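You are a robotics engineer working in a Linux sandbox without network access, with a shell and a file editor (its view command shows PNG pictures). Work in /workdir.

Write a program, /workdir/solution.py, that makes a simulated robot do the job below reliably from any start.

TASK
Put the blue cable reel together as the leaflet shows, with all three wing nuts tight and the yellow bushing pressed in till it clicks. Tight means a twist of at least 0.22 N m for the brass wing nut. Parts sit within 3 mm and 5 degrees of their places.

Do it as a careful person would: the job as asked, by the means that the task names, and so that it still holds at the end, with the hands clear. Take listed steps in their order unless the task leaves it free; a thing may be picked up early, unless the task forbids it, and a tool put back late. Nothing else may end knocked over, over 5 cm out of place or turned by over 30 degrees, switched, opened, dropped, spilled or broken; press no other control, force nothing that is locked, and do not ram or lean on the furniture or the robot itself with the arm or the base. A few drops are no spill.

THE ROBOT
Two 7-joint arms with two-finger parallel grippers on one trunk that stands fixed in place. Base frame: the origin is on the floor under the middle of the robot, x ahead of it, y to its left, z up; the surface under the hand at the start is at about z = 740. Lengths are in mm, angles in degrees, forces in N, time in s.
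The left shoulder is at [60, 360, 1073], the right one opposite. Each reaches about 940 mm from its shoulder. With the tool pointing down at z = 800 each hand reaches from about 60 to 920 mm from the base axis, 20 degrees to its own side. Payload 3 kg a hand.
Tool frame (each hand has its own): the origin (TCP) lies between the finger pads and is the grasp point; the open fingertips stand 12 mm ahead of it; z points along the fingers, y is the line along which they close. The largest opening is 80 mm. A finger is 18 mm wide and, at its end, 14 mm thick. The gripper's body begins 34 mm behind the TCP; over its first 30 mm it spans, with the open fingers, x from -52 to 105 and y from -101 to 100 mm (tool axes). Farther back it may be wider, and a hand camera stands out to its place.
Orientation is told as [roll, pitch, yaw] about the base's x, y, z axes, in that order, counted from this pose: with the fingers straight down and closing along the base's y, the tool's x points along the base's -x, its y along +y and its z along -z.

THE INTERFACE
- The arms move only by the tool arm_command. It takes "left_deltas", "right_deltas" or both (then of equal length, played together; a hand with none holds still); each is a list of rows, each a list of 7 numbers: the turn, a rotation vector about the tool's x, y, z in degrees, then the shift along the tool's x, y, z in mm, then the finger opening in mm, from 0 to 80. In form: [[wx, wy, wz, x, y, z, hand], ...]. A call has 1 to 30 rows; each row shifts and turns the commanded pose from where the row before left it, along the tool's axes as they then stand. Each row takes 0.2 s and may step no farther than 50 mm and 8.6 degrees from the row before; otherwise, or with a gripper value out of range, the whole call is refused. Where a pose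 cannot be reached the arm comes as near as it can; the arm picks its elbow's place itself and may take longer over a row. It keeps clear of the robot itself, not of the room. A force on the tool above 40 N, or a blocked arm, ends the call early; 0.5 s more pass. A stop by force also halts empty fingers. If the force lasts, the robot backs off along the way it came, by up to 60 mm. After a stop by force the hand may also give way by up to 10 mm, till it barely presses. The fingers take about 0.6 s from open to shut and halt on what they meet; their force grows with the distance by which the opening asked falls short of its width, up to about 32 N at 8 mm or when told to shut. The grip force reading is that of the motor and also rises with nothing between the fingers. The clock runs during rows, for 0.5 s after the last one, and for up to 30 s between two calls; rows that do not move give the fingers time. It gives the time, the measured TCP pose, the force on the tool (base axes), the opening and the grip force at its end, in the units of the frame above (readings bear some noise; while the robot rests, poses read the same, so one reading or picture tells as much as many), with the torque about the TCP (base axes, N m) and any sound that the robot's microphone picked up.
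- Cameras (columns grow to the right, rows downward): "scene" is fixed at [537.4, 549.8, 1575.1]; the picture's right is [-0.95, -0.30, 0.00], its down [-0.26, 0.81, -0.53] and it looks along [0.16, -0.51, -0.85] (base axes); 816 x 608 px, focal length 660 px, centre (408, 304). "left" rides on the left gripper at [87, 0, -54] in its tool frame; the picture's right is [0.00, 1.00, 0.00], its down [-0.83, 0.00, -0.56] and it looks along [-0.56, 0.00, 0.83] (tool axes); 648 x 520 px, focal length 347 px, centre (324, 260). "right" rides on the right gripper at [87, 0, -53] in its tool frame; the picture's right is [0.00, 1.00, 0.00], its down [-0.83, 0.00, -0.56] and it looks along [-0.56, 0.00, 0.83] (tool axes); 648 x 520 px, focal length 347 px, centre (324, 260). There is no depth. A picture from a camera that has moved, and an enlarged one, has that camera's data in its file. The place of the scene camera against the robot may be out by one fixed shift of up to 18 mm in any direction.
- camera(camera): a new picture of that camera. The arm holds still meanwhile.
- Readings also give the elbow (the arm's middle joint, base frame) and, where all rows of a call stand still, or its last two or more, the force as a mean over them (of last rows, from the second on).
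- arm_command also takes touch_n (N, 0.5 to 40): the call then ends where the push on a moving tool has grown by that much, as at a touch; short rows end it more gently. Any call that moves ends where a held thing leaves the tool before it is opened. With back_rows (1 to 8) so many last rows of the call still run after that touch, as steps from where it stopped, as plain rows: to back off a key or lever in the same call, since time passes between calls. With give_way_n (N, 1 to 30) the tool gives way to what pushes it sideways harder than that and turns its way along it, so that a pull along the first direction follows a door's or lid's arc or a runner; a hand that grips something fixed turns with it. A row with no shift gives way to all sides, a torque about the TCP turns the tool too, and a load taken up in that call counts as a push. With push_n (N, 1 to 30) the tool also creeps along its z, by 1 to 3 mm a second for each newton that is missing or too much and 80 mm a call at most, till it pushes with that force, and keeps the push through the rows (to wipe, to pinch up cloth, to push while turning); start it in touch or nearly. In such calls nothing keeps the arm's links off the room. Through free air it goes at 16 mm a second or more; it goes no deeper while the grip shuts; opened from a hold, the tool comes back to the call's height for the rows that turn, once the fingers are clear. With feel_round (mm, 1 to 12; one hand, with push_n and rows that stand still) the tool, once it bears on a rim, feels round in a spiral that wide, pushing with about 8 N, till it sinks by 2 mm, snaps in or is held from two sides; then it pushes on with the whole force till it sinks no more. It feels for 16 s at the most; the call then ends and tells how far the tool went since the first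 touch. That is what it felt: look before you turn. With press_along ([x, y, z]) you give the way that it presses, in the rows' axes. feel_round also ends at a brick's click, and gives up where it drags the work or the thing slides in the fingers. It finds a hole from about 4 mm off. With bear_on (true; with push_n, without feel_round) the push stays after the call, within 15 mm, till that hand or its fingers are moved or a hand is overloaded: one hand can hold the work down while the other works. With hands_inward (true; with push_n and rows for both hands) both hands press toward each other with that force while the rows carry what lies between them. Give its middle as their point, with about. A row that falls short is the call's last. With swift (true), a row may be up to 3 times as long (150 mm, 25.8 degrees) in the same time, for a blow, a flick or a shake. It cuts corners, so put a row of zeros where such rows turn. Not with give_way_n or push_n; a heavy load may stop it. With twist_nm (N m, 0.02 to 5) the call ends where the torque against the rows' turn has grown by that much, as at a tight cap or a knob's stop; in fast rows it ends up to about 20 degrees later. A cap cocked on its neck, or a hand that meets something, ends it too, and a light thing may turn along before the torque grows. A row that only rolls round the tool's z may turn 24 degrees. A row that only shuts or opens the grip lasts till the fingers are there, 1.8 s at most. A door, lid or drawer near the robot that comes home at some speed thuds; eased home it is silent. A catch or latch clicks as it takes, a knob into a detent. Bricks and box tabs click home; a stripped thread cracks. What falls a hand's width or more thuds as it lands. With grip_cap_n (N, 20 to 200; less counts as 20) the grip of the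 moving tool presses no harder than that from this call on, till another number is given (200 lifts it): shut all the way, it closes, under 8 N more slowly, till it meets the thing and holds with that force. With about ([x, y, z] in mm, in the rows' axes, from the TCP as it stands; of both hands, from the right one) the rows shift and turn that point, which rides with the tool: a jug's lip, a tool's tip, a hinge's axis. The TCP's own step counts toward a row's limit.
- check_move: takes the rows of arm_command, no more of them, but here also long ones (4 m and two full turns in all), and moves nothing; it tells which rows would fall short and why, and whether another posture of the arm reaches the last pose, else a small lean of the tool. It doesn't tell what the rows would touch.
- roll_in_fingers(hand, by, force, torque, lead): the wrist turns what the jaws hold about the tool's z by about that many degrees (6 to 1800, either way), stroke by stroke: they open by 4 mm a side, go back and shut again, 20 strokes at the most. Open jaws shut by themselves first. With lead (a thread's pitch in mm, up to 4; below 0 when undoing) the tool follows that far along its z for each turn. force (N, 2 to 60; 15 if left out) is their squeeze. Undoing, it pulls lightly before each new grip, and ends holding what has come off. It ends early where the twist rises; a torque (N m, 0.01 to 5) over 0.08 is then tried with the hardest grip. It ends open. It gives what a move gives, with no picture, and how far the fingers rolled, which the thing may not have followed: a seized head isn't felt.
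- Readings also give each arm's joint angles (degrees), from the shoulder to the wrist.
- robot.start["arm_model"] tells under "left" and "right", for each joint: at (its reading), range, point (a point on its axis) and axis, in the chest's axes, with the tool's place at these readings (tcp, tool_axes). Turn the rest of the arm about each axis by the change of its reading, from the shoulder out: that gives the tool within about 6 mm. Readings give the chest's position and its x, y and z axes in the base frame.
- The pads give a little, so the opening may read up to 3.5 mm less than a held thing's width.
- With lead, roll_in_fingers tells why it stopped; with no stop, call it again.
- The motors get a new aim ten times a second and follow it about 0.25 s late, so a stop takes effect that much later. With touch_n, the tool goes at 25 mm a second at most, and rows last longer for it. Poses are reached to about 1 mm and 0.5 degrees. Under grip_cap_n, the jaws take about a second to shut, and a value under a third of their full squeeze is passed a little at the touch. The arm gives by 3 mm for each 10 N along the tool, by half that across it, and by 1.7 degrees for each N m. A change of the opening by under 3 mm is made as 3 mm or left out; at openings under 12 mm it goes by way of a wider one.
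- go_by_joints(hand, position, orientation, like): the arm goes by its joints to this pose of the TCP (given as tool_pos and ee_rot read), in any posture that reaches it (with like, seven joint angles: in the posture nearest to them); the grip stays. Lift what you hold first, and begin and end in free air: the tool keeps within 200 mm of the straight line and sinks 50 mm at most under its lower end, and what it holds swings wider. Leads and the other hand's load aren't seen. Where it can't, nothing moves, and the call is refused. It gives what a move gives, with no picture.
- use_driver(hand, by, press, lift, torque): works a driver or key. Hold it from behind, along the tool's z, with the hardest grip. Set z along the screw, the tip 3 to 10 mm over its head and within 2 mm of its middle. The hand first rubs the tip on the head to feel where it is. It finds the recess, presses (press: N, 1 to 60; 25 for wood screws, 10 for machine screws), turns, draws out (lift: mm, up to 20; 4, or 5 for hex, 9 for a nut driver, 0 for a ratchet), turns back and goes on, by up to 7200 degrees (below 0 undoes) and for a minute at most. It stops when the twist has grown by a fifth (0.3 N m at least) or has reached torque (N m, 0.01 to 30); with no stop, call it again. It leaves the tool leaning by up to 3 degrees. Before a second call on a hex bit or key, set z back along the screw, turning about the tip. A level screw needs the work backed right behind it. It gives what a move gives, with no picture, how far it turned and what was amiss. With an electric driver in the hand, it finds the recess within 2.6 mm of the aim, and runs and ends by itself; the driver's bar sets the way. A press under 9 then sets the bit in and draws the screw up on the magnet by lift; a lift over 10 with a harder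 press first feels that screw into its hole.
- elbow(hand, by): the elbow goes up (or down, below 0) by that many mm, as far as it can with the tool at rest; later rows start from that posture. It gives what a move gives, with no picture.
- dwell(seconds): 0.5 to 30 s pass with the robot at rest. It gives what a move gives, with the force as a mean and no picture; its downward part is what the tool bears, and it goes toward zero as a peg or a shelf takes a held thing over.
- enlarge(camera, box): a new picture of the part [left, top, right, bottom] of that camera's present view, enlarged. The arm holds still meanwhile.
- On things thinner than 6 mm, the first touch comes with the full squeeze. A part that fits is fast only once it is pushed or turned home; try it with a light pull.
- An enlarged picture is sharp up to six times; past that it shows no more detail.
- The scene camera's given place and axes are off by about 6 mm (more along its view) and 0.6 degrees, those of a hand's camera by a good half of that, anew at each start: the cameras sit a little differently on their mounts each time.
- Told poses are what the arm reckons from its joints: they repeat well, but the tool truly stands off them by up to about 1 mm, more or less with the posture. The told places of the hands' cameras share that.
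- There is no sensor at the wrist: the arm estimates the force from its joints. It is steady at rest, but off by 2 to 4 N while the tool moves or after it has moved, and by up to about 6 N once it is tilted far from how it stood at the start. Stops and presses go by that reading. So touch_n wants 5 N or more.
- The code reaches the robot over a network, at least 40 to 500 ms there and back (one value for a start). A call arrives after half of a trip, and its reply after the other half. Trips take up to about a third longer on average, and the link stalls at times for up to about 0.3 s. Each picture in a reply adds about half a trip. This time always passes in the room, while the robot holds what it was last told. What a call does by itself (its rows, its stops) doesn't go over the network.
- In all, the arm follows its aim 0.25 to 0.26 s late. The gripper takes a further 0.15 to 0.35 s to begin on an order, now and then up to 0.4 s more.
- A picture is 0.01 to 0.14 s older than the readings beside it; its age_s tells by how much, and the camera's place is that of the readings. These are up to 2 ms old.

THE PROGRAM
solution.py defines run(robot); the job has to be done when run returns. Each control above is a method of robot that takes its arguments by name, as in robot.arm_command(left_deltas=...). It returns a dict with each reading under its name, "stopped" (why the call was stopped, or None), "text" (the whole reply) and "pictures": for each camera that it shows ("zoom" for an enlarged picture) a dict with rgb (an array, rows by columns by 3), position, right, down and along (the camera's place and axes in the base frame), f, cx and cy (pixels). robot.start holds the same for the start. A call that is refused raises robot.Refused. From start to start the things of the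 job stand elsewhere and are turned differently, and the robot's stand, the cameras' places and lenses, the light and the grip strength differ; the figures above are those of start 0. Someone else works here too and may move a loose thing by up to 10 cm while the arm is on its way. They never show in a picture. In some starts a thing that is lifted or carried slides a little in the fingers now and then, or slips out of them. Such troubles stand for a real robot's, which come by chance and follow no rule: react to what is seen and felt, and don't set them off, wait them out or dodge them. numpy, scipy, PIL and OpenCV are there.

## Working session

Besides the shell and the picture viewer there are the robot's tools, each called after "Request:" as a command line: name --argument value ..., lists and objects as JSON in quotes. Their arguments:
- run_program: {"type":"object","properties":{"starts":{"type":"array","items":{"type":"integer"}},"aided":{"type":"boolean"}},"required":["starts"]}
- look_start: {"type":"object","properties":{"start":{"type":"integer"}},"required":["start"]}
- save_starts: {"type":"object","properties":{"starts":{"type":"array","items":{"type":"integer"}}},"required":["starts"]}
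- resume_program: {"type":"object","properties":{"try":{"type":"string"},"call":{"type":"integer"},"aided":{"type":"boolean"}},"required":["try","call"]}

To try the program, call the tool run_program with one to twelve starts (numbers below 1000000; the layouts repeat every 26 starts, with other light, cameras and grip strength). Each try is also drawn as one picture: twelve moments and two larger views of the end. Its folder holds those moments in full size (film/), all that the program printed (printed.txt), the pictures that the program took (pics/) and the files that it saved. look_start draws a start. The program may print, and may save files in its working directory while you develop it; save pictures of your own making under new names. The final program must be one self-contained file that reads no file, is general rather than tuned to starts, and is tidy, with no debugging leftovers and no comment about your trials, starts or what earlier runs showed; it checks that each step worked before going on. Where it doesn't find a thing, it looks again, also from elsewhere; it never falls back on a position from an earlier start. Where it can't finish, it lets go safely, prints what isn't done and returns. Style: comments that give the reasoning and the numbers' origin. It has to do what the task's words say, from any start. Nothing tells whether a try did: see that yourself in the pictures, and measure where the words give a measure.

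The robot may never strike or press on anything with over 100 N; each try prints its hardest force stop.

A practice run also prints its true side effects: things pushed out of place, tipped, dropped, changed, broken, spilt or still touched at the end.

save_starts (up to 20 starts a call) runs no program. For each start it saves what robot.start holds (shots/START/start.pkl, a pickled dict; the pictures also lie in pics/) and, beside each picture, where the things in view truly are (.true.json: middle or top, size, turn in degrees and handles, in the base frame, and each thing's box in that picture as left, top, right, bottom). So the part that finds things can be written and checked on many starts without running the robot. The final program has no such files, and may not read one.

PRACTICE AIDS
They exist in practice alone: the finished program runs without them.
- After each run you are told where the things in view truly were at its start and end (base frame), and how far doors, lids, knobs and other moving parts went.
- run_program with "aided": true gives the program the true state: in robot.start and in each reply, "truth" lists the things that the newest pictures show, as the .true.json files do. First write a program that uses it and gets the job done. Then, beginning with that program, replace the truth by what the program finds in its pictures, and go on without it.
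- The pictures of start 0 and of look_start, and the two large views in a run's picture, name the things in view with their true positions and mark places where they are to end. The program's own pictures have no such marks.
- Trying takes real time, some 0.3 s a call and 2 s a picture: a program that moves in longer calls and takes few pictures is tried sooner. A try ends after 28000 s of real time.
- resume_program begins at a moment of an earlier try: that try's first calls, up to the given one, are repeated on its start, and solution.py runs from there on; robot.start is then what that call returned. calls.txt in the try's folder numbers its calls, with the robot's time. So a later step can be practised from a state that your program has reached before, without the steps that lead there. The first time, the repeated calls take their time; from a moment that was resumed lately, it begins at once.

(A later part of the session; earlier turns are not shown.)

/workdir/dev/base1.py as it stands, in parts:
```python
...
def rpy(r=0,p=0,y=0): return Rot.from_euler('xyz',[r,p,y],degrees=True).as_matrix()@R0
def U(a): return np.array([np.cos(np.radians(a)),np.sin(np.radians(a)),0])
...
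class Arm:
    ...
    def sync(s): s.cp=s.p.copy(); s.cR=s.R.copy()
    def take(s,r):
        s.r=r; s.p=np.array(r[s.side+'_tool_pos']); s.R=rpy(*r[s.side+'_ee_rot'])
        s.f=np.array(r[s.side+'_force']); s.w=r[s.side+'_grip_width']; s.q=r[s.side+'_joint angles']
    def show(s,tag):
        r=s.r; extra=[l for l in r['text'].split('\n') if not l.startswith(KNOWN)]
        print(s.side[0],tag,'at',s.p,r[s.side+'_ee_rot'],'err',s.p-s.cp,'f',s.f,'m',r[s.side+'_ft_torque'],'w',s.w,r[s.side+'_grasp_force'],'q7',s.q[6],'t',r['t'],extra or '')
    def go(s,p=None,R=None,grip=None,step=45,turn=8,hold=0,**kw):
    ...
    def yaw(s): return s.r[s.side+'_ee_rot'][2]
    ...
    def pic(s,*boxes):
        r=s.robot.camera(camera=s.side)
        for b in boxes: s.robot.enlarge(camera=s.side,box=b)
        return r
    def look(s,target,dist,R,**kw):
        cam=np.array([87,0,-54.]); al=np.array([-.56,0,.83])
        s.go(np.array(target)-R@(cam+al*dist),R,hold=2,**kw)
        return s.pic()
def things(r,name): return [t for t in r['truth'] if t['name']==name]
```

```bash
cd /workdir; grep -v "^r go" runs/013_start0/printed.txt | cut -c1-260
```

```text
{'name': 'lower reel flange', 'centre': [669.0, -1.0, 801.0], 'size': [240.0, 240.0, 122.0], 'yaw': -100.0, 'tilt': 0, 'foot_top_z': [740.0, 862.0]} [{'name': 'upper reel flange', 'centre': [669.0, -1.0, 851.0], 'size': [240.0, 240.0, 31.0], 'yaw': -98.0, 'til
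{'name': 'brass wing nut', 'centre': [585.0, -278.0, 749.0], 'size': [34.0, 15.0, 19.0], 'yaw': -116.0, 'tilt': 0, 'foot_top_z': [740.0, 759.0]}
r turn at [659.8 -54.3 872.4] [0.1, 0.0, -60.2] err [-0.1  0.  -4.1] f [-0.8  2.2  4.1] m [-0.09, 0.13, 0.14] w 13.6 32.1 q7 82.2 t 236.2 
r turn at [660.2 -54.9 872.1] [-0.1, 0.1, -60.0] err [ 0.5 -0.7 -0.4] f [ 1.2 -2.3  2.2] m [-0.04, -0.08, 0.18] w 13.6 32.1 q7 81.7 t 248.8 
r turn at [659.8 -55.2 871.7] [0.3, -0.1, -59.8] err [ 0.1 -0.9 -0.4] f [ 1.9 -2.2  1.7] m [-0.02, -0.03, 0.01] w 13.6 32.6 q7 81.3 t 261.9 
r turn at [659.7 -55.  871.2] [0.1, 0.1, -60.3] err [-0.1 -0.9 -0.5] f [0.9 2.4 1.3] m [-0.24, -0.02, 0.09] w 13.6 32.1 q7 81.4 t 274.2 
r turn at [659.8 -55.2 870.8] [-0.1, 0.0, -60.5] err [ 0.3 -1.  -0.4] f [ 2.4 -1.5  1.1] m [-0.09, -0.01, 0.03] w 13.6 31.8 q7 81.5 t 286.7 
r turn at [659.5 -55.  870.8] [0.1, -0.3, -59.9] err [ 0.1 -1.1 -0.2] f [-0.2 -2.   4.3] m [0.02, -0.11, 0.28] w 13.6 31.9 q7 81.1 t 300.6 
r turn at [658.8 -54.4 871.2] [-0.2, -0.1, 68.6] err [-0.6 -0.2  0.2] f [0.4 0.4 1.8] m [-0.12, -0.05, 0.23] w 13.6 32.1 q7 -36.5 t 312.0 ['stopped in row 6 (right hand): the torque grew by the amount asked; the commanded pose is now the measured one']
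r turn at [658.8 -53.6 870.8] [-0.1, 0.1, -60.0] err [-0.6  0.6 -0.2] f [-0.6  1.9  3.6] m [0.05, -0.1, 0.02] w 13.6 31.9 q7 81.0 t 315.3 
[([659.0, -54.0, 863.0], 110.0)] [([669.0, -1.0, 801.0], -100.0), ([668.0, -1.0, 851.0], -99.0)]
r turn at [659.3 -54.3 870. ] [0.0, 0.2, -59.9] err [-0.2 -0.  -0.7] f [-0.7  2.8  3.4] m [0.08, -0.09, 0.07] w 13.6 31.7 q7 80.6 t 328.2 
[([660.0, -55.0, 862.0], -70.0)] [([669.0, -2.0, 801.0], -100.0), ([669.0, -2.0, 851.0], -99.0)]
r turn at [660.  -54.7 869.4] [0.1, 0.0, -60.0] err [ 0.4 -0.3 -1. ] f [0.5 1.8 1.8] m [-0.15, -0.05, 0.25] w 13.6 32.0 q7 80.7 t 341.8 
[([660.0, -55.0, 862.0], 109.0)] [([669.0, -2.0, 801.0], -100.0), ([669.0, -2.0, 851.0], -99.0)]
r turn at [659.3 -55.7 869.7] [0.1, -0.3, -60.2] err [-0.2 -1.5  0.1] f [ 1.1 -3.   1.9] m [-0.06, 0.05, 0.14] w 13.3 32.8 q7 81.1 t 355.7 
[([659.0, -55.0, 861.0], -73.0)] [([669.0, -2.0, 801.0], -100.0), ([669.0, -2.0, 851.0], -99.0)]
r turn at [659.7 -54.9 868.4] [0.2, 0.0, -59.6] err [ 0.1 -0.6 -1. ] f [-1.9  0.   3.1] m [-0.19, -0.11, 0.17] w 13.3 31.9 q7 80.3 t 369.2 
[([660.0, -55.0, 861.0], 107.0)] [([669.0, -2.0, 801.0], -100.0), ([669.0, -2.0, 851.0], -99.0)]
r turn at [659.5 -54.3 868.2] [0.1, -0.3, -60.0] err [-0.  -0.2 -0.2] f [-3.6 -1.9  4.1] m [-0.18, -0.25, 0.11] w 13.3 31.8 q7 80.8 t 381.9 
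[([659.0, -54.0, 860.0], -74.0)] [([669.0, -1.0, 801.0], -100.0), ([669.0, -1.0, 851.0], -99.0)]
r turn at [659.6 -54.3 867.7] [-0.1, -0.2, 77.1] err [-0.  -0.1 -0.3] f [ 0.6 -0.4  0.3] m [0.07, 0.1, 0.18] w 12.9 32.2 q7 -44.5 t 392.7 ['stopped in row 6 (right hand): the torque grew by the amount asked; the commanded pose is now the measured one']
[([660.0, -54.0, 860.0], -120.0)] [([670.0, -1.0, 801.0], -100.0), ([670.0, -1.0, 851.0], -99.0)]
r dwell at [659.6 -54.3 867.7] [-0.1, -0.2, 77.2] err [0. 0. 0.] f [ 0.7 -0.4 -0.3] m [0.01, 0.01, 0.19] w 12.9 32.0 q7 -44.5 t 394.3 
r more at [659.6 -54.3 867.7] [-0.1, -0.2, 75.4] err [0. 0. 0.] f [-1.1  0.1  1.4] m [-0.04, -0.02, 0.27] w 12.9 31.5 q7 -43.0 t 395.5 
r more at [659.6 -54.3 867.7] [-0.1, -0.2, 73.5] err [0. 0. 0.] f [1.5 1.1 0.9] m [-0.06, 0.06, 0.33] w 12.9 32.5 q7 -41.2 t 396.6 
r more at [659.5 -54.3 867.6] [-0.1, -0.2, 71.4] err [-0.1  0.  -0.1] f [ 0.7 -0.2  0.3] m [-0.01, 0.03, 0.31] w 12.9 31.9 q7 -39.3 t 397.8 
r more at [659.5 -54.3 867.6] [-0.1, -0.2, 69.6] err [-0.1  0.  -0.1] f [ 1.1 -0.2  1.8] m [-0.02, -0.01, 0.29] w 12.9 32.2 q7 -37.7 t 398.9 
[([660.0, -54.0, 860.0], -128.0)] [([670.0, -1.0, 801.0], -100.0), ([670.0, -1.0, 851.0], -99.0)]
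r more at [659.4 -54.3 867.6] [0.0, -0.2, 67.3] err [-0.2  0.  -0.1] f [-0.7  0.9  2.2] m [-0.05, -0.01, 0.3] w 12.9 32.1 q7 -35.6 t 400.4 
r more at [659.3 -54.2 867.6] [0.0, -0.3, 65.6] err [-0.3  0.1 -0.1] f [-0.4  1.1  1.5] m [-0.03, -0.06, 0.22] w 12.9 32.2 q7 -34.0 t 401.5 
r more at [659.3 -54.2 867.6] [0.0, -0.3, 63.7] err [-0.3  0.1 -0.1] f [0.7 1.9 0.9] m [-0.09, 0.02, 0.27] w 12.9 31.6 q7 -32.3 t 402.7 
r more at [659.3 -54.2 867.6] [0.0, -0.3, 61.4] err [-0.3  0.1 -0.1] f [1.4 0.1 0.6] m [0.0, 0.17, 0.28] w 12.9 32.2 q7 -30.2 t 403.8 
[([660.0, -54.0, 860.0], -136.0)] [([670.0, -1.0, 801.0], -100.0), ([670.0, -1.0, 851.0], -99.0)]
r more at [659.3 -54.2 867.6] [0.0, -0.3, 59.6] err [-0.3  0.1 -0.1] f [ 1.4 -0.4  0.8] m [0.0, 0.1, 0.28] w 12.9 32.5 q7 -28.6 t 405.3 
r more at [659.3 -54.2 867.6] [0.0, -0.3, 57.3] err [-0.3  0.1 -0.1] f [2.6 1.4 0.1] m [-0.15, 0.2, 0.29] w 12.9 32.5 q7 -26.4 t 406.5 
r more at [659.2 -54.2 867.6] [0.0, -0.2, 55.6] err [-0.4  0.1 -0.1] f [1.4 1.  0.8] m [-0.14, 0.01, 0.33] w 13.3 32.6 q7 -24.9 t 407.6 
r more at [659.3 -54.5 867.4] [0.0, -0.2, 53.3] err [-0.3 -0.2 -0.3] f [ 0.6  0.8 -0.2] m [-0.03, 0.02, 0.34] w 13.3 32.2 q7 -22.8 t 408.8 
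[([660.0, -54.0, 860.0], -141.0)] [([670.0, -1.0, 801.0], -100.0), ([670.0, -1.0, 851.0], -99.0)]
r more at [659.3 -54.5 867.4] [0.0, -0.3, 51.6] err [-0.3 -0.2 -0.3] f [1.1 0.3 1.9] m [0.12, -0.08, 0.3] w 13.3 32.4 q7 -21.2 t 410.3 
r more at [659.4 -54.3 867.4] [0.0, -0.2, 49.3] err [-0.2  0.  -0.3] f [-0.1 -0.4  0.9] m [0.12, -0.04, 0.3] w 13.6 32.5 q7 -19.1 t 411.4 
r more at [659.4 -54.3 867.4] [0.0, -0.2, 47.5] err [-0.2  0.  -0.3] f [-0.5  0.9 -0.5] m [-0.05, -0.15, 0.3] w 13.6 32.0 q7 -17.5 t 412.6 
r more at [659.4 -54.3 867.4] [0.0, -0.2, 45.6] err [-0.2  0.  -0.3] f [1.4 0.4 0.5] m [-0.05, 0.02, 0.3] w 13.6 32.2 q7 -15.7 t 413.7 
[([660.0, -54.0, 860.0], -143.0)] [([670.0, -1.0, 801.0], -100.0), ([670.0, -1.0, 851.0], -99.0)]
r more at [659.3 -54.3 867.4] [0.0, -0.2, 43.6] err [-0.3  0.  -0.3] f [0.7 0.5 0.4] m [-0.04, -0.08, 0.29] w 13.6 31.6 q7 -13.9 t 415.2 
r more at [659.3 -54.3 867.4] [0.0, -0.2, 41.4] err [-0.3  0.  -0.3] f [2.  0.6 1.1] m [-0.04, 0.0, 0.24] w 13.6 32.2 q7 -11.9 t 416.3 
r more at [659.2 -54.3 867.4] [0.0, -0.2, 39.5] err [-0.4  0.  -0.3] f [0.2 1.  0.8] m [-0.1, -0.07, 0.19] w 13.6 31.6 q7 -10.2 t 417.5 
r more at [659.4 -54.2 867.4] [0.0, -0.1, 37.6] err [-0.2  0.1 -0.3] f [-0.1  1.3  1.1] m [-0.02, -0.1, 0.16] w 13.6 32.2 q7 -8.4 t 418.6 
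[([660.0, -54.0, 860.0], -144.0)] [([670.0, -1.0, 801.0], -100.0), ([670.0, -1.0, 851.0], -99.0)]
r more at [659.4 -54.2 867.4] [0.0, -0.1, 35.4] err [-0.2  0.1 -0.3] f [0.6 0.2 0.3] m [-0.07, -0.07, 0.11] w 13.6 32.1 q7 -6.4 t 420.1 
r more at [659.3 -54.1 867.4] [0.0, -0.1, 33.4] err [-0.3  0.2 -0.3] f [ 0.9 -0.5  0.3] m [-0.03, -0.05, 0.13] w 13.6 31.9 q7 -4.5 t 421.3 
r more at [659.3 -54.2 867.4] [0.1, -0.1, 31.5] err [-0.3  0.1 -0.3] f [-0.6  2.8  0.4] m [-0.14, -0.19, 0.08] w 13.6 32.4 q7 -2.8 t 422.4 
r more at [659.6 -54.2 867.4] [0.1, -0.1, 29.1] err [ 0.   0.1 -0.3] f [0.2 1.4 0.1] m [-0.17, -0.07, 0.09] w 13.6 32.0 q7 -0.7 t 423.6 
[([660.0, -54.0, 860.0], -144.0)] [([670.0, -1.0, 801.0], -100.0), ([670.0, -1.0, 851.0], -99.0)]
r more at [659.5 -54.2 867.4] [0.2, -0.1, 27.3] err [-0.1  0.1 -0.3] f [0.4 2.  0. ] m [-0.24, -0.05, 0.14] w 13.6 32.0 q7 0.9 t 425.1 
[([660.0, -54.0, 860.0], -144.0)] [([670.0, -1.0, 801.0], -100.0), ([670.0, -1.0, 851.0], -99.0)]
[([660.0, -54.0, 860.0], -144.0)] [([670.0, -1.0, 801.0], -100.0), ([670.0, -1.0, 851.0], -99.0)]
```

```bash
cd /workdir; cat dev/base1.py - > solution.py <<'EOF'
def run(robot):
    L=Arm(robot,'left'); A=Arm(robot,'right'); A.grip=60
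    A.go(A.cp+[0,0,40]); r=A.pic(); t=things(r,'lower reel flange')[0]; print(t, things(r,'upper reel flange'))
    c=np.array(t['centre']); c[2]=0; a=t['yaw']
    def cmd(A,rows,tag,**kw):
        r=robot.arm_command(**{A.side+'_deltas':rows},**kw); A.take(r); A.show(tag); return r
    def nut(A,n,ny,rod,y0,mode):
        def tr():
            r=robot.camera(camera=A.side); print('   TRUE',[(t['centre'],t['yaw']) for t in things(r,'brass wing nut') if np.hypot(*(t['centre']-rod)[:2])<25],[(t['centre'],t['yaw']) for t in things(r,'lower reel flange')+things(r,'upper reel flange')])
        A.go(n+[0,0,950],rpy(0,0,ny),grip=30)
        while True:
            A.go(n+[0,0,790],rpy(0,0,ny),hold=2); r=A.pic()
            near=[t for t in things(r,'brass wing nut') if np.hypot(*(t['centre']-n)[:2])<2]
            if near: break
            A.go(n+[0,0,950]); r=A.pic(); t=min(things(r,'brass wing nut'),key=lambda t:np.hypot(*(t['centre']-n)[:2])); print(t); n=np.array(t['centre']); n[2]=0; ny=t['yaw']+180
        A.go(n+[0,0,755.5],step=10,hold=2); A.go(grip=0)
        if A.w<10: return
        A.go(n+[0,0,920],hold=2)
        A.go(rod+[0,0,920],rpy(0,0,y0)); A.go(rod+[0,0,882],hold=2)
        A.go(rod+[0,0,860],step=2,touch_n=5)
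        if A.p[2]<866: return
        for k in range(18):
            done=False
            while A.yaw()>y0-178:
                left=A.yaw()-y0+180; n=int(np.ceil(left/15))
                r=cmd(A,[[0,0,left/n,0,0,0,0]]*n,'turn',push_n=3,twist_nm=0.4)
                if r['stopped'] and A.p[2]<868.6: done=True; break
            A.sync(); A.aimR=A.cR
            if k>9: tr()
            if done:
                for j in range(40):
                    r=cmd(A,[[0,0,1.5,0,0,0,0]]*2+[[0,0,0,0,0,0,0]]*2,'more')
                    if j%3==2: tr()
                    if abs(r[A.side+'_ft_torque'][2])>(1.2 if mode==0 else .55): break
                tr()
                A.sync(); A.aimR=A.cR
                A.go(grip=26,hold=2); A.show('open'); A.go(A.cp+[0,0,50]); break
            z=A.p[2]; d=A.R.T@(rod+[0,0,z]-A.p); back=y0-A.yaw()
            cmd(A,[[0,0,0,0,0,0,24]]*3+[[0,0,0,d[0],d[1],-22,24]]+[[0,0,-back/8,0,0,0,24]]*8+[[0,0,0,0,0,0,24]],'back')
            A.sync(); A.aimR=A.cR; A.grip=24
            A.go(rod+[0,0,z],rpy(0,0,y0),step=12,hold=1); A.go(grip=0)
            if A.w<10: return
        tr()
    nut(A,np.array([648.,-346,0]),72,c+54*U(a),120,1)
    A.go([550,-350,1000],rpy(0,0,0))
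    L.go([550,300,1000],rpy(0,0,0))
    r=L.look(c+[0,0,850],250,rpy(0,0,0)); t=things(r,'lower reel flange')[0]; c=np.array(t['centre']); c[2]=0; a=t['yaw']
    nut(L,np.array([578.,243,0]),-91,c+54*U(a+240),40,0)
EOF
```

```text
(no output)
```

Request:
resume_program --try "runs/007_start0" --call 129 --aided true

```text
start 0: the program crashed; ended at 454 s after 114 calls; force stops 0; side effects: rl nut0 is still touched; picture: runs/014_start0/film.png
truly, at the start (base frame, mm): lower reel flange middle [765.0, 8.0, 801.0], turned -101.0 degrees; barrel stave middle [698.0, 344.0, 795.0], turned -73.0 degrees; barrel stave middle [759.0, 362.0, 795.0], turned -73.0 degrees; barrel stave middle [819.0, 381.0, 795.0], turned -73.0 degrees; barrel stave middle [729.0, 244.0, 795.0], turned -73.0 degrees; barrel stave middle [789.0, 263.0, 795.0], turned -73.0 degrees; barrel stave middle [849.0, 281.0, 795.0], turned -73.0 degrees; axle tube middle [620.0, 215.0, 785.0], turned -95.0 degrees; upper reel flange middle [829.0, -282.0, 755.0], turned -84.0 degrees; axle bushing middle [652.0, -250.0, 751.0], turned -75.0 degrees; brass wing nut middle [578.0, 243.0, 749.0], turned -91.0 degrees; brass wing nut middle [566.0, 371.0, 749.0], turned -105.0 degrees; brass wing nut middle [648.0, -346.0, 749.0], turned -108.0 degrees; stave comb middle [775.0, 313.0, 752.0], turned -73.0 degrees
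truly, at the end (base frame, mm): lower reel flange middle [563.0, -150.0, 801.0], turned -25.0 degrees; barrel stave middle [523.0, -95.0, 795.0], turned 36.0 degrees; barrel stave middle [592.0, -89.0, 795.0], turned -25.0 degrees; axle tube middle [563.0, -150.0, 802.0], turned 0.0 degrees; upper reel flange middle [562.0, -149.0, 851.0], turned -25.0 degrees; axle bushing middle [689.0, -308.0, 751.0], turned -172.0 degrees; brass wing nut middle [543.0, -41.0, 901.0], turned -146.0 degrees; brass wing nut middle [566.0, 371.0, 749.0], turned -105.0 degrees; brass wing nut middle [611.0, -173.0, 860.0], turned -90.0 degrees
] f [ 0.2 -2.2  0.4] m [0.23, -0.11, 0.11] w 30.4 0.1 q7 -68.1 t 427.6 
l go at [578.7 243.1 756.1] [0.2, -0.1, -91.0] err [0.4 0.1 0.4] f [ 0.3 -2.4  0.4] m [0.24, -0.09, 0.13] w 13.6 32.1 q7 -68.1 t 429.1 
l go at [578.5 243.1 920.5] [-0.1, 0.3, -91.0] err [0.5 0.1 0.5] f [ 0.8 -1.2  0.1] m [0.21, 0.0, -0.14] w 13.6 31.8 q7 -74.7 t 431.0 
l go at [536.9 -43.  918.6] [-1.5, -0.4, -2.3] err [ 18.1 138.   -1.4] f [-5.1 18.  -0.9] m [-0.89, -0.17, -0.99] w 13.6 32.3 q7 40.9 t 434.1 ['left hand out of reach, approached as far as the arm can: row 12 (row 12: the arm would meet the other arm; short by 8.0 mm and 3.0 degrees)']
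l go at [536.8 -43.4 918.5] [-1.7, -0.4, -2.3] err [ 18.  137.6  36.5] f [-5.8 18.1  0.6] m [-0.94, -0.18, -0.96] w 13.6 32.0 q7 40.7 t 435.1 ['left hand out of reach, approached as far as the arm can: row 1 (row 1: the arm would meet the other arm; short by 39.0 mm and 4.0 degrees)']
l go at [536.8 -43.3 918.5] [-1.7, -0.4, -2.3] err [ 18.  137.7  58.5] f [-6.  18.2  0.7] m [-0.96, -0.25, -0.96] w 13.6 31.6 q7 40.7 t 449.7 
l turn at [541.7 -41.6 918.7] [-1.3, 0.4, -10.2] err [ 8.5 29.2 11.9] f [ 1.4 -1.  -0.5] m [0.25, 0.12, -0.05] w 13.6 31.8 q7 32.6 t 450.9 ['stopped in row 3 (left hand): the torque grew by the amount asked; the commanded pose is now the measured one']
l turn at [542.  -40.5 907.4] [0.6, -1.3, -140.1] err [ 8.8 30.3  0.6] f [ 1.  -2.  -0.6] m [0.55, 0.01, -0.12] w 13.6 32.4 q7 -88.0 t 453.4 
Traceback (most recent call last):
  File "solution.py", line 97, in run
    nut(L,np.array([578.,243,0]),-91,c+54*U(a+240),40,0)
    ~~~^^^^^^^^^^^^^^^^^^^^^^^^^^^^^^^^^^^^^^^^^^^^^^^^^
  File "solution.py", line 88, in nut
    cmd(A,[[0,0,0,0,0,0,24]]*3+[[0,0,0,d[0],d[1],-22,24]]+[[0,0,-back/8,0,0,0,24]]*8+[[0,0,0,0,0,0,24]],'back')
    ~~~^^^^^^^^^^^^^^^^^^^^^^^^^^^^^^^^^^^^^^^^^^^^^^^^^^^^^^^^^^^^^^^^^^^^^^^^^^^^^^^^^^^^^^^^^^^^^^^^^^^^^^^^
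  File "solution.py", line 55, in cmd
    r=robot.arm_command(**{A.side+'_deltas':rows},**kw); A.take(r); A.show(tag); return r
Refused: row 4 steps farther than a row can; nothing moved
```

```bash
cd /workdir; grep -v "^[rl] go\|^[rl] back" runs/014_start0/printed.txt | sed 's/err \[[^]]*\]//; s/the torque grew by the amount asked; the commanded pose is now the measured one/TWIST/' | cut -c1-200
```

```text
{'name': 'lower reel flange', 'centre': [669.0, -1.0, 801.0], 'size': [240.0, 240.0, 122.0], 'yaw': -100.0, 'tilt': 0, 'foot_top_z': [740.0, 862.0]} [{'name': 'upper reel flange', 'centre': [669.0, -1
{'name': 'brass wing nut', 'centre': [585.0, -277.0, 749.0], 'size': [34.0, 15.0, 19.0], 'yaw': -108.0, 'tilt': 0, 'foot_top_z': [740.0, 759.0]}
r turn at [659.5 -54.4 872.3] [0.3, 0.1, -60.2]  f [-0.1 -0.8  3.7] m [0.12, -0.02, 0.19] w 13.6 32.1 q7 82.1 t 234.2 
r turn at [659.6 -54.6 871. ] [0.0, 0.0, -60.1]  f [ 1.6 -1.7  3.3] m [-0.27, -0.02, 0.11] w 13.6 32.4 q7 81.8 t 244.1 
r turn at [659.4 -55.  870.5] [0.1, 0.3, -60.1]  f [ 1.2 -1.8  1.4] m [-0.16, -0.04, 0.19] w 13.6 32.3 q7 81.2 t 253.6 
r turn at [659.2 -54.4 869. ] [0.0, 0.1, -60.4]  f [0.1 1.  0.8] m [-0.02, -0.19, -0.03] w 14.0 32.6 q7 81.5 t 263.2 
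r turn at [660.  -54.3 868.7] [0.1, 0.2, -60.3]  f [ 0.6 -0.9  0.2] m [0.0, -0.14, 0.06] w 14.0 31.8 q7 81.1 t 272.7 
r turn at [659.9 -54.5 868.2] [0.0, 0.0, -60.0]  f [-1.4 -3.   2.8] m [0.0, -0.2, 0.03] w 14.0 32.1 q7 80.8 t 282.4 
r turn at [660.  -54.3 867.9] [0.2, 0.3, -60.2]  f [ 0.2 -1.1  4.4] m [-0.31, -0.03, 0.1] w 14.0 31.6 q7 80.7 t 292.7 
r turn at [659.7 -54.1 866.9] [0.0, 0.1, -60.2]  f [ 1.  -2.4  4.1] m [-0.06, 0.15, 0.17] w 14.0 31.6 q7 80.8 t 303.6 
r turn at [659.5 -53.9 866.7] [0.3, 0.1, -60.2]  f [-0.1  0.3  3.5] m [-0.21, 0.03, 0.2] w 14.0 32.2 q7 80.7 t 313.9 
r turn at [659.6 -54.9 865.9] [-0.1, -0.1, -60.1]  f [-0.3 -2.1  3. ] m [-0.1, 0.05, 0.14] w 14.0 32.2 q7 80.7 t 324.1 
r turn at [659.6 -55.  864.6] [0.0, 0.1, -60.7]  f [-0.8 -1.2  2.4] m [-0.12, -0.05, 0.18] w 14.0 32.2 q7 81.1 t 333.7 
   TRUE [([660.0, -55.0, 861.0], 122.0)] [([669.0, -1.0, 801.0], -100.0), ([669.0, -1.0, 851.0], -99.0)]
r turn at [659.4 -54.7 864.3] [0.1, 0.0, -59.9]  f [ 0.9 -1.9  2.2] m [-0.09, 0.04, 0.08] w 14.0 31.3 q7 80.4 t 343.6 
   TRUE [([659.0, -54.0, 860.0], -55.0)] [([669.0, -1.0, 801.0], -100.0), ([669.0, -1.0, 851.0], -99.0)]
r turn at [660.2 -54.3 864.3] [0.2, -0.1, -60.2]  f [-0.5  0.5  3.3] m [-0.12, -0.02, 0.24] w 13.6 31.8 q7 80.7 t 355.3 
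   TRUE [([661.0, -55.0, 860.0], 150.0)] [([712.0, -38.0, 801.0], -162.0), ([713.0, -39.0, 851.0], -162.0)]
r turn at [659.9 -53.1 864.4] [0.0, 0.3, -60.0]  f [-0.7  0.7  2.4] m [-0.06, -0.13, 0.32] w 13.6 31.6 q7 80.3 t 365.6 
   TRUE [([660.0, -53.0, 860.0], -30.0)] [([611.0, -75.0, 801.0], 24.0), ([610.0, -75.0, 851.0], 25.0)]
r turn at [660.  -54.  864.4] [0.2, -0.1, -59.9]  f [0.7 1.2 1.7] m [-0.14, 0.13, 0.29] w 13.6 32.6 q7 80.4 t 375.8 
   TRUE [([660.0, -54.0, 860.0], 151.0)] [([707.0, -28.0, 801.0], -151.0), ([708.0, -29.0, 851.0], -151.0)]
r turn at [659.3 -52.9 864.3] [0.0, 0.3, -60.1]  f [-0.1  0.8  2.6] m [0.01, -0.04, 0.31] w 13.6 31.9 q7 80.4 t 386.1 
   TRUE [([659.0, -53.0, 860.0], -30.0)] [([613.0, -81.0, 801.0], 31.0), ([612.0, -80.0, 851.0], 31.0)]
r turn at [659.7 -53.4 864.1] [0.3, 0.1, -60.0]  f [-0.6  0.4  3. ] m [-0.05, 0.07, 0.4] w 13.6 32.0 q7 80.4 t 396.3 
   TRUE [([660.0, -54.0, 860.0], 151.0)] [([705.0, -24.0, 801.0], -146.0), ([706.0, -24.0, 851.0], -146.0)]
r turn at [659.3 -53.6 864.2] [0.0, -0.1, -60.2]  f [-0.6  1.   4.9] m [0.01, -0.01, 0.26] w 13.6 31.9 q7 80.8 t 406.6 
   TRUE [([659.0, -54.0, 860.0], -30.0)] [([615.0, -85.0, 801.0], 35.0), ([614.0, -85.0, 851.0], 36.0)]
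   TRUE [([659.0, -54.0, 860.0], -30.0)] [([615.0, -85.0, 801.0], 35.0), ([614.0, -85.0, 851.0], 36.0)]
l turn at [541.7 -41.6 918.7] [-1.3, 0.4, -10.2]  f [ 1.4 -1.  -0.5] m [0.25, 0.12, -0.05] w 13.6 31.8 q7 32.6 t 450.9 ['stopped in row 3 (left hand): TWIST']
l turn at [542.  -40.5 907.4] [0.6, -1.3, -140.1]  f [ 1.  -2.  -0.6] m [0.55, 0.01, -0.12] w 13.6 32.4 q7 -88.0 t 453.4 
Traceback (most recent call last):
  File "solution.py", line 97, in run
    nut(L,np.array([578.,243,0]),-91,c+54*U(a+240),40,0)
    ~~~^^^^^^^^^^^^^^^^^^^^^^^^^^^^^^^^^^^^^^^^^^^^^^^^^
  File "solution.py", line 88, in nut
    cmd(A,[[0,0,0,0,0,0,24]]*3+[[0,0,0,d[0],d[1],-22,24]]+[[0,0,-back/8,0,0,0,24]]*8+[[0,0,0,0,0,0,24]],'back')
    ~~~^^^^^^^^^^^^^^^^^^^^^^^^^^^^^^^^^^^^^^^^^^^^^^^^^^^^^^^^^^^^^^^^^^^^^^^^^^^^^^^^^^^^^^^^^^^^^^^^^^^^^^^^
  File "solution.py", line 55, in cmd
    r=robot.arm_command(**{A.side+'_deltas':rows},**kw); A.take(r); A.show(tag); return r
Refused: row 4 steps farther than a row can; nothing moved
```

```bash
cd /workdir; cat dev/base1.py - > solution.py <<'EOF'
def run(robot):
    L=Arm(robot,'left'); A=Arm(robot,'right'); A.grip=60
    A.go(A.cp+[0,0,40]); r=A.pic(); t=things(r,'lower reel flange')[0]; print(t, things(r,'upper reel flange'))
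    c=np.array(t['centre']); c[2]=0; a=t['yaw']
    def cmd(A,rows,tag,**kw):
        r=robot.arm_command(**{A.side+'_deltas':rows},**kw); A.take(r); A.show(tag); return r
    def hold(B,ang):
        u=U(ang); R=Rot.from_rotvec(np.radians(38)*np.cross([0,0,1],u)).as_matrix()@rpy(0,0,ang-180 if ang>0 else ang+180)
        p=c+100*u
        B.go(p+60*u+[0,0,960],R,grip=0); B.go(p+[0,0,880],hold=1); r=B.go(p+[0,0,850],step=3,touch_n=6)
        d=list(map(float,B.R.T@[0,0,-1.]))
        cmd(B,[[0,0,0,0,0,0,0]]*6,'bear',push_n=10,bear_on=True,press_along=d); B.sync()
    def nut(A,B,ang,n,ny,rod,y0,mode):
        def tr():
            r=robot.camera(camera=A.side); print('   TRUE',[(t['centre'],t['yaw']) for t in things(r,'brass wing nut') if np.hypot(*(t['centre']-rod)[:2])<25],[(t['centre'],t['yaw']) for t in things(r,'lower reel flange')+things(r,'upper reel flange')],'other',A.r[B.side+'_force'],A.r[B.side+'_tool_pos'])
        A.go(n+[0,0,950],rpy(0,0,ny),grip=30)
        while True:
            A.go(n+[0,0,790],rpy(0,0,ny),hold=2); r=A.pic()
            near=[t for t in things(r,'brass wing nut') if np.hypot(*(t['centre']-n)[:2])<2]
            if near: break
            A.go(n+[0,0,950]); r=A.pic(); t=min(things(r,'brass wing nut'),key=lambda t:np.hypot(*(t['centre']-n)[:2])); print(t); n=np.array(t['centre']); n[2]=0; ny=t['yaw']+180
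        A.go(n+[0,0,755.5],step=10,hold=2); A.go(grip=0)
        if A.w<10: return
        A.go(n+[0,0,920],hold=2)
        A.go(rod+[0,0,920],rpy(0,0,y0)); A.go(rod+[0,0,882],hold=2)
        A.go(rod+[0,0,860],step=2,touch_n=5)
        if A.p[2]<866: return
        z0=A.p[2]
        for k in range(16):
            done=False
            if k==3: hold(B,ang); robot.camera(camera='scene')
            while A.yaw()>y0-178:
                left=A.yaw()-y0+180; n=int(np.ceil(left/(15 if k<10 else 6)))
                if k<3: r=cmd(A,[[0,0,left/n,0,0,0,0]]*n,'turn',push_n=3,twist_nm=0.4)
                else: r=cmd(A,[[0,0,left/n,0,0,.5/n,0]]*min(n,30),'turn',twist_nm=0.4 if k<10 else 0.2)
                if 'reach' in r['text']: return
                if r['stopped'] and k>=10:
                    r=cmd(A,[[0,0,3,0,0,0,0]]*2+[[0,0,0,0,0,0,0]]*2,'probe')
                    if r[A.side+'_ft_torque'][2]>0.3 or k>=12: done=True; break
            A.sync(); A.aimR=A.cR
            if k>9 or k==4: tr()
            if done:
                for j in range(60):
                    r=cmd(A,[[0,0,1.5,0,0,0,0]]*2+[[0,0,0,0,0,0,0]]*2,'more')
                    if j%3==2: tr()
                    if abs(r[A.side+'_ft_torque'][2])>1.6 or 'reach' in r['text']: break
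                tr()
                A.sync(); A.aimR=A.cR
                A.go(grip=26,hold=2); A.show('open'); A.go(A.cp+[0,0,50]); break
            z=max(z0-.4*(k+1),z0-4.5); d=A.R.T@(rod+[0,0,z]-A.p); back=y0-A.yaw()
            cmd(A,[[0,0,0,0,0,0,24]]*3+[[0,0,0,d[0],d[1],-22,24]]+[[0,0,-back/8,0,0,0,24]]*8+[[0,0,0,0,0,0,24]],'back')
            A.sync(); A.aimR=A.cR; A.grip=24
            A.go(rod+[0,0,z],rpy(0,0,y0),step=12,hold=1); A.go(grip=0)
            if A.w<10: return
        tr()
    nut(A,L,a+180,np.array([648.,-346,0]),72,c+54*U(a),120,1)
    L.go(L.cp+[0,30,60])
EOF
```

```text
(no output)
```

Request:
resume_program --try "runs/007_start0" --call 129 --aided true

```text
start 0: the program ran to its end; ended at 242 s after 20 calls; force stops 0; side effects: rl nut2 is still touched; picture: runs/015_start0/film.png
truly, at the start (base frame, mm): lower reel flange middle [765.0, 8.0, 801.0], turned -101.0 degrees; barrel stave middle [698.0, 344.0, 795.0], turned -73.0 degrees; barrel stave middle [759.0, 362.0, 795.0], turned -73.0 degrees; barrel stave middle [819.0, 381.0, 795.0], turned -73.0 degrees; barrel stave middle [729.0, 244.0, 795.0], turned -73.0 degrees; barrel stave middle [789.0, 263.0, 795.0], turned -73.0 degrees; barrel stave middle [849.0, 281.0, 795.0], turned -73.0 degrees; axle tube middle [620.0, 215.0, 785.0], turned -95.0 degrees; upper reel flange middle [829.0, -282.0, 755.0], turned -84.0 degrees; axle bushing middle [652.0, -250.0, 751.0], turned -75.0 degrees; brass wing nut middle [578.0, 243.0, 749.0], turned -91.0 degrees; brass wing nut middle [566.0, 371.0, 749.0], turned -105.0 degrees; brass wing nut middle [648.0, -346.0, 749.0], turned -108.0 degrees; stave comb middle [775.0, 313.0, 752.0],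 turned -73.0 degrees
truly, at the end (base frame, mm): lower reel flange middle [669.0, -2.0, 801.0], turned -100.0 degrees; barrel stave middle [711.0, 50.0, 795.0], turned -39.0 degrees; barrel stave middle [647.0, 62.0, 795.0], turned 20.0 degrees; axle tube middle [669.0, -2.0, 802.0], turned -75.0 degrees; upper reel flange middle [669.0, -1.0, 851.0], turned -99.0 degrees; brass wing nut middle [578.0, 243.0, 749.0], turned -91.0 degrees; brass wing nut middle [566.0, 371.0, 749.0], turned -105.0 degrees; brass wing nut middle [660.0, -55.0, 866.0], turned 120.0 degrees; stave comb middle [775.0, 313.0, 752.0], turned -73.0 degrees
el flange', 'centre': [669.0, -1.0, 851.0], 'size': [240.0, 240.0, 31.0], 'yaw': -98.0, 'tilt': 0, 'foot_top_z': [836.0, 867.0]}]
r go at [ 648.3 -346.1  950.3] [-0.2, -0.3, 72.4] err [ 0.3 -0.1  0.3] f [2.3 1.6 0.4] m [-0.12, 0.2, 0.06] w 29.7 0.0 q7 -68.7 t 213.5 
r go at [ 648.9 -346.1  789.5] [-0.1, -0.1, 72.2] err [ 0.9 -0.1 -0.5] f [ 0.1 -0.2  0.3] m [-0.01, -0.21, 0.06] w 29.7 0.0 q7 -64.8 t 215.4 
r go at [ 647.7 -345.7  950.1] [-0.1, 0.1, 72.1] err [-0.3  0.3  0.1] f [0.7 1.1 0. ] m [-0.14, 0.09, -0.05] w 29.7 0.1 q7 -67.9 t 217.3 
{'name': 'brass wing nut', 'centre': [586.0, -277.0, 749.0], 'size': [34.0, 15.0, 19.0], 'yaw': -98.0, 'tilt': 0, 'foot_top_z': [740.0, 759.0]}
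r go at [ 586.  -277.1  789.5] [0.1, 0.3, 81.7] err [ 0.  -0.1 -0.5] f [ 0.7 -0.7  1.5] m [0.02, -0.03, 0.15] w 29.7 0.0 q7 -63.7 t 219.9 
r go at [ 586.4 -277.1  755.9] [-0.2, 0.1, 82.1] err [ 0.4 -0.1  0.4] f [1.  1.7 0.3] m [-0.24, 0.16, 0.1] w 29.7 0.1 q7 -62.8 t 222.2 
r go at [ 586.4 -277.1  755.9] [-0.2, 0.1, 82.1] err [ 0.3 -0.1  0.3] f [1.  1.7 0.4] m [-0.25, 0.16, 0.09] w 13.6 32.0 q7 -62.8 t 223.7 
r go at [ 585.8 -276.8  919.7] [-0.2, 0.1, 82.1] err [-0.2  0.2 -0.3] f [-1.3  0.2 -0.2] m [0.08, -0.09, 0.03] w 13.6 31.5 q7 -69.7 t 225.6 
r go at [659.7 -54.5 919.9] [-0.2, 0.2, 120.2] err [ 0.1 -0.3 -0.1] f [ 0.7 -0.7  0.6] m [-0.02, -0.01, 0.01] w 13.6 32.0 q7 -83.3 t 227.6 
r go at [659.9 -53.8 882. ] [0.2, 0.0, 120.0] err [0.3 0.4 0. ] f [-0.2  0.2  1. ] m [-0.02, -0.05, 0.03] w 13.6 32.1 q7 -82.4 t 228.9 
r go at [660.2 -53.9 877.7] [0.0, 0.1, 120.0] err [ 0.6  0.3 17.7] f [0.5 0.  0.4] m [-0.03, 0.02, 0.07] w 13.6 32.2 q7 -82.3 t 230.8 ["stopped in row 6 (right hand): the force on the tool changed by as much as was asked; the commanded pose now lies on the row's line, as far along as the tool got"]
r turn at [659.6 -53.8 872.3] [0.2, 0.2, -60.2] err [-0.6  0.1 -5.4] f [1.6 2.9 1.2] m [-0.18, 0.08, 0.09] w 13.6 32.5 q7 82.3 t 234.0 
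r back at [660.  -54.2 894.3] [0.1, 0.0, 120.2] err [ 0.4 -0.4 22. ] f [0.7 1.5 0.9] m [-0.09, -0.07, 0.04] w 23.8 0.0 q7 -83.2 t 237.5 
r go at [659.3 -54.5 877.1] [0.1, 0.0, 120.0] err [-0.3 -0.3 -0.2] f [0.6 0.6 1.5] m [-0.06, 0.09, 0.08] w 23.8 0.0 q7 -82.7 t 238.9 
r go at [659.4 -54.5 878.6] [0.0, 0.0, 119.9] err [-0.1 -0.2  1.4] f [1.5 0.  4.3] m [0.02, 0.15, 0.09] w 2.8 31.9 q7 -82.7 t 240.4 
l go at [ 498.6  429.  1060.3] [-0.1, -0.2, 0.2] err [-0.8 -0.4  0.4] f [ 0.6 -0.7 -1.8] m [0.23, 0.04, -0.01] w 20.6 0.0 q7 -7.1 t 241.6
```

```bash
cd /workdir; grep -v "^r go\|^[rl] back" runs/015_start0/printed.txt | sed 's/err \[[^]]*\]//; s/the torque grew by the amount asked; the commanded pose is now the measured one/TWIST/' | cut -c1-260
```

```text
{'name': 'lower reel flange', 'centre': [669.0, -1.0, 801.0], 'size': [240.0, 240.0, 122.0], 'yaw': -100.0, 'tilt': 0, 'foot_top_z': [740.0, 862.0]} [{'name': 'upper reel flange', 'centre': [669.0, -1.0, 851.0], 'size': [240.0, 240.0, 31.0], 'yaw': -98.0, 'til
{'name': 'brass wing nut', 'centre': [586.0, -277.0, 749.0], 'size': [34.0, 15.0, 19.0], 'yaw': -98.0, 'tilt': 0, 'foot_top_z': [740.0, 759.0]}
r turn at [659.6 -53.8 872.3] [0.2, 0.2, -60.2]  f [1.6 2.9 1.2] m [-0.18, 0.08, 0.09] w 13.6 32.5 q7 82.3 t 234.0 
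l go at [ 498.6  429.  1060.3] [-0.1, -0.2, 0.2]  f [ 0.6 -0.7 -1.8] m [0.23, 0.04, -0.01] w 20.6 0.0 q7 -7.1 t 241.6 
```

```bash
cd /workdir; python3 - <<'EOF'
s=open('solution.py').read()
s=s.replace("            z=max(z0-.4*(k+1)","            if k==0: z0=A.p[2]\n            z=max(z0-.4*(k+1)")
open('solution.py','w').write(s)
EOF
```

```text
(no output)
```

Request:
resume_program --try "runs/007_start0" --call 129 --aided true

```text
start 0: the program ran to its end; ended at 487 s after 163 calls; force stops 0; side effects: none; picture: runs/016_start0/film.png
truly, at the start (base frame, mm): lower reel flange middle [765.0, 8.0, 801.0], turned -101.0 degrees; barrel stave middle [698.0, 344.0, 795.0], turned -73.0 degrees; barrel stave middle [759.0, 362.0, 795.0], turned -73.0 degrees; barrel stave middle [819.0, 381.0, 795.0], turned -73.0 degrees; barrel stave middle [729.0, 244.0, 795.0], turned -73.0 degrees; barrel stave middle [789.0, 263.0, 795.0], turned -73.0 degrees; barrel stave middle [849.0, 281.0, 795.0], turned -73.0 degrees; axle tube middle [620.0, 215.0, 785.0], turned -95.0 degrees; upper reel flange middle [829.0, -282.0, 755.0], turned -84.0 degrees; axle bushing middle [652.0, -250.0, 751.0], turned -75.0 degrees; brass wing nut middle [578.0, 243.0, 749.0], turned -91.0 degrees; brass wing nut middle [566.0, 371.0, 749.0], turned -105.0 degrees; brass wing nut middle [648.0, -346.0, 749.0], turned -108.0 degrees; stave comb middle [775.0, 313.0, 752.0], turned -73.0 degrees
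truly, at the end (base frame, mm): lower reel flange middle [667.0, 0.0, 801.0], turned -101.0 degrees; barrel stave middle [711.0, 51.0, 795.0], turned -40.0 degrees; barrel stave middle [646.0, 63.0, 795.0], turned 19.0 degrees; axle tube middle [667.0, -1.0, 802.0], turned -76.0 degrees; upper reel flange middle [667.0, -1.0, 851.0], turned -101.0 degrees; axle bushing middle [652.0, -250.0, 751.0], turned -75.0 degrees; brass wing nut middle [578.0, 243.0, 749.0], turned -91.0 degrees; brass wing nut middle [566.0, 371.0, 749.0], turned -105.0 degrees; brass wing nut middle [657.0, -53.0, 860.0], turned 138.0 degrees; stave comb middle [775.0, 313.0, 752.0], turned -73.0 degrees; leaflet middle [1115.0, 14.0, 873.0], turned -87.0 degrees
-2.2  0.4 -0.8] f [-6.   1.2  1.1] m [0.06, -0.27, 1.47] w 18.5 32.1 q7 65.4 t 468.7 
r more at [657.2 -53.4 867.3] [-0.1, 0.1, -53.2] err [-2.4  0.5 -0.8] f [-4.1  0.3  0. ] m [0.13, 0.4, 1.47] w 19.6 32.3 q7 67.8 t 470.3 
r more at [657.4 -54.  867.3] [-0.4, 0.1, -57.7] err [-2.2 -0.1 -0.8] f [-5.   1.4  0.4] m [-0.07, 0.29, 0.66] w 15.4 32.4 q7 72.0 t 471.8 
   TRUE [([656.0, -53.0, 860.0], 156.0)] [([667.0, 0.0, 801.0], -102.0), ([666.0, -1.0, 851.0], -102.0)] other [7.0, -2.7, 10.1] [689.2, 96.9, 865.8]
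r more at [657.3 -54.  867.3] [-0.5, 0.1, -60.8] err [-2.3 -0.1 -0.8] f [-7.   1.5 -1.7] m [-0.04, 0.04, 0.61] w 15.0 32.2 q7 74.9 t 473.7 
r more at [657.3 -54.3 867.1] [-0.4, 0.0, -63.8] err [-2.3 -0.4 -1. ] f [-6.3  1.1 -0.1] m [-0.17, 0.01, 0.71] w 15.0 31.7 q7 77.6 t 475.3 
r more at [657.2 -54.3 867. ] [-0.4, 0.0, -66.6] err [-2.4 -0.4 -1.1] f [-7.   0.3 -0.3] m [-0.09, 0.19, 0.7] w 15.0 31.3 q7 80.2 t 476.8 
   TRUE [([656.0, -53.0, 860.0], 147.0)] [([667.0, 0.0, 801.0], -101.0), ([666.0, -1.0, 851.0], -101.0)] other [6.8, -2.5, 10.0] [689.2, 96.9, 865.8]
r more at [657.2 -54.4 867. ] [-0.4, 0.0, -69.8] err [-2.4 -0.5 -1.1] f [-7.   1.6  0.8] m [-0.05, 0.31, 0.68] w 15.0 32.6 q7 83.1 t 478.7 
r more at [657.8 -54.4 867. ] [-0.4, 0.0, -72.7] err [-1.8 -0.5 -1.1] f [-7.1  1.7  1. ] m [-0.23, 0.17, 0.85] w 15.0 32.1 q7 85.7 t 480.3 
r more at [657.8 -54.5 867. ] [-0.4, 0.0, -75.7] err [-1.8 -0.6 -1.1] f [-6.7  0.8 -0.9] m [-0.13, 0.22, 0.82] w 15.0 32.3 q7 88.4 t 481.8 
   TRUE [([657.0, -54.0, 860.0], 138.0)] [([667.0, -1.0, 801.0], -101.0), ([667.0, -1.0, 851.0], -101.0)] other [7.3, -2.4, 9.9] [689.3, 97.0, 865.8]
   TRUE [([657.0, -54.0, 860.0], 138.0)] [([667.0, -1.0, 801.0], -101.0), ([667.0, -1.0, 851.0], -101.0)] other [7.3, -2.4, 9.9] [689.3, 97.0, 865.8]
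r go at [657.5 -54.4 867.1] [-0.5, 0.0, -75.8] err [-0.3  0.1  0.1] f [0.  0.3 0.7] m [-0.01, -0.04, 0.21] w 25.5 0.2 q7 88.6 t 484.7 
r open at [657.5 -54.4 867.1] [-0.5, 0.0, -75.8] err [-0.3  0.1  0.1] f [0.  0.3 0.7] m [-0.01, -0.04, 0.21] w 25.5 0.2 q7 88.6 t 484.7 
r go at [658.6 -53.9 918. ] [0.0, 0.0, -76.7] err [0.8 0.6 1. ] f [ 0.7  0.5 -0.3] m [-0.03, 0.14, 0.09] w 25.5 0.0 q7 91.0 t 485.9 
   TRUE [([657.0, -53.0, 860.0], 138.0)] [([667.0, 0.0, 801.0], -101.0), ([667.0, -1.0, 851.0], -101.0)] other [6.3, -2.1, 10.4] [689.1, 97.0, 865.8]
l go at [686.7 127.8 919.5] [-0.4, -38.1, -99.7] err [-0.5  0.3 -5.9] f [ 2.5 -2.   0.2] m [0.36, -0.05, -0.18] w 0.0 21.9 q7 -114.6 t 487.4
```

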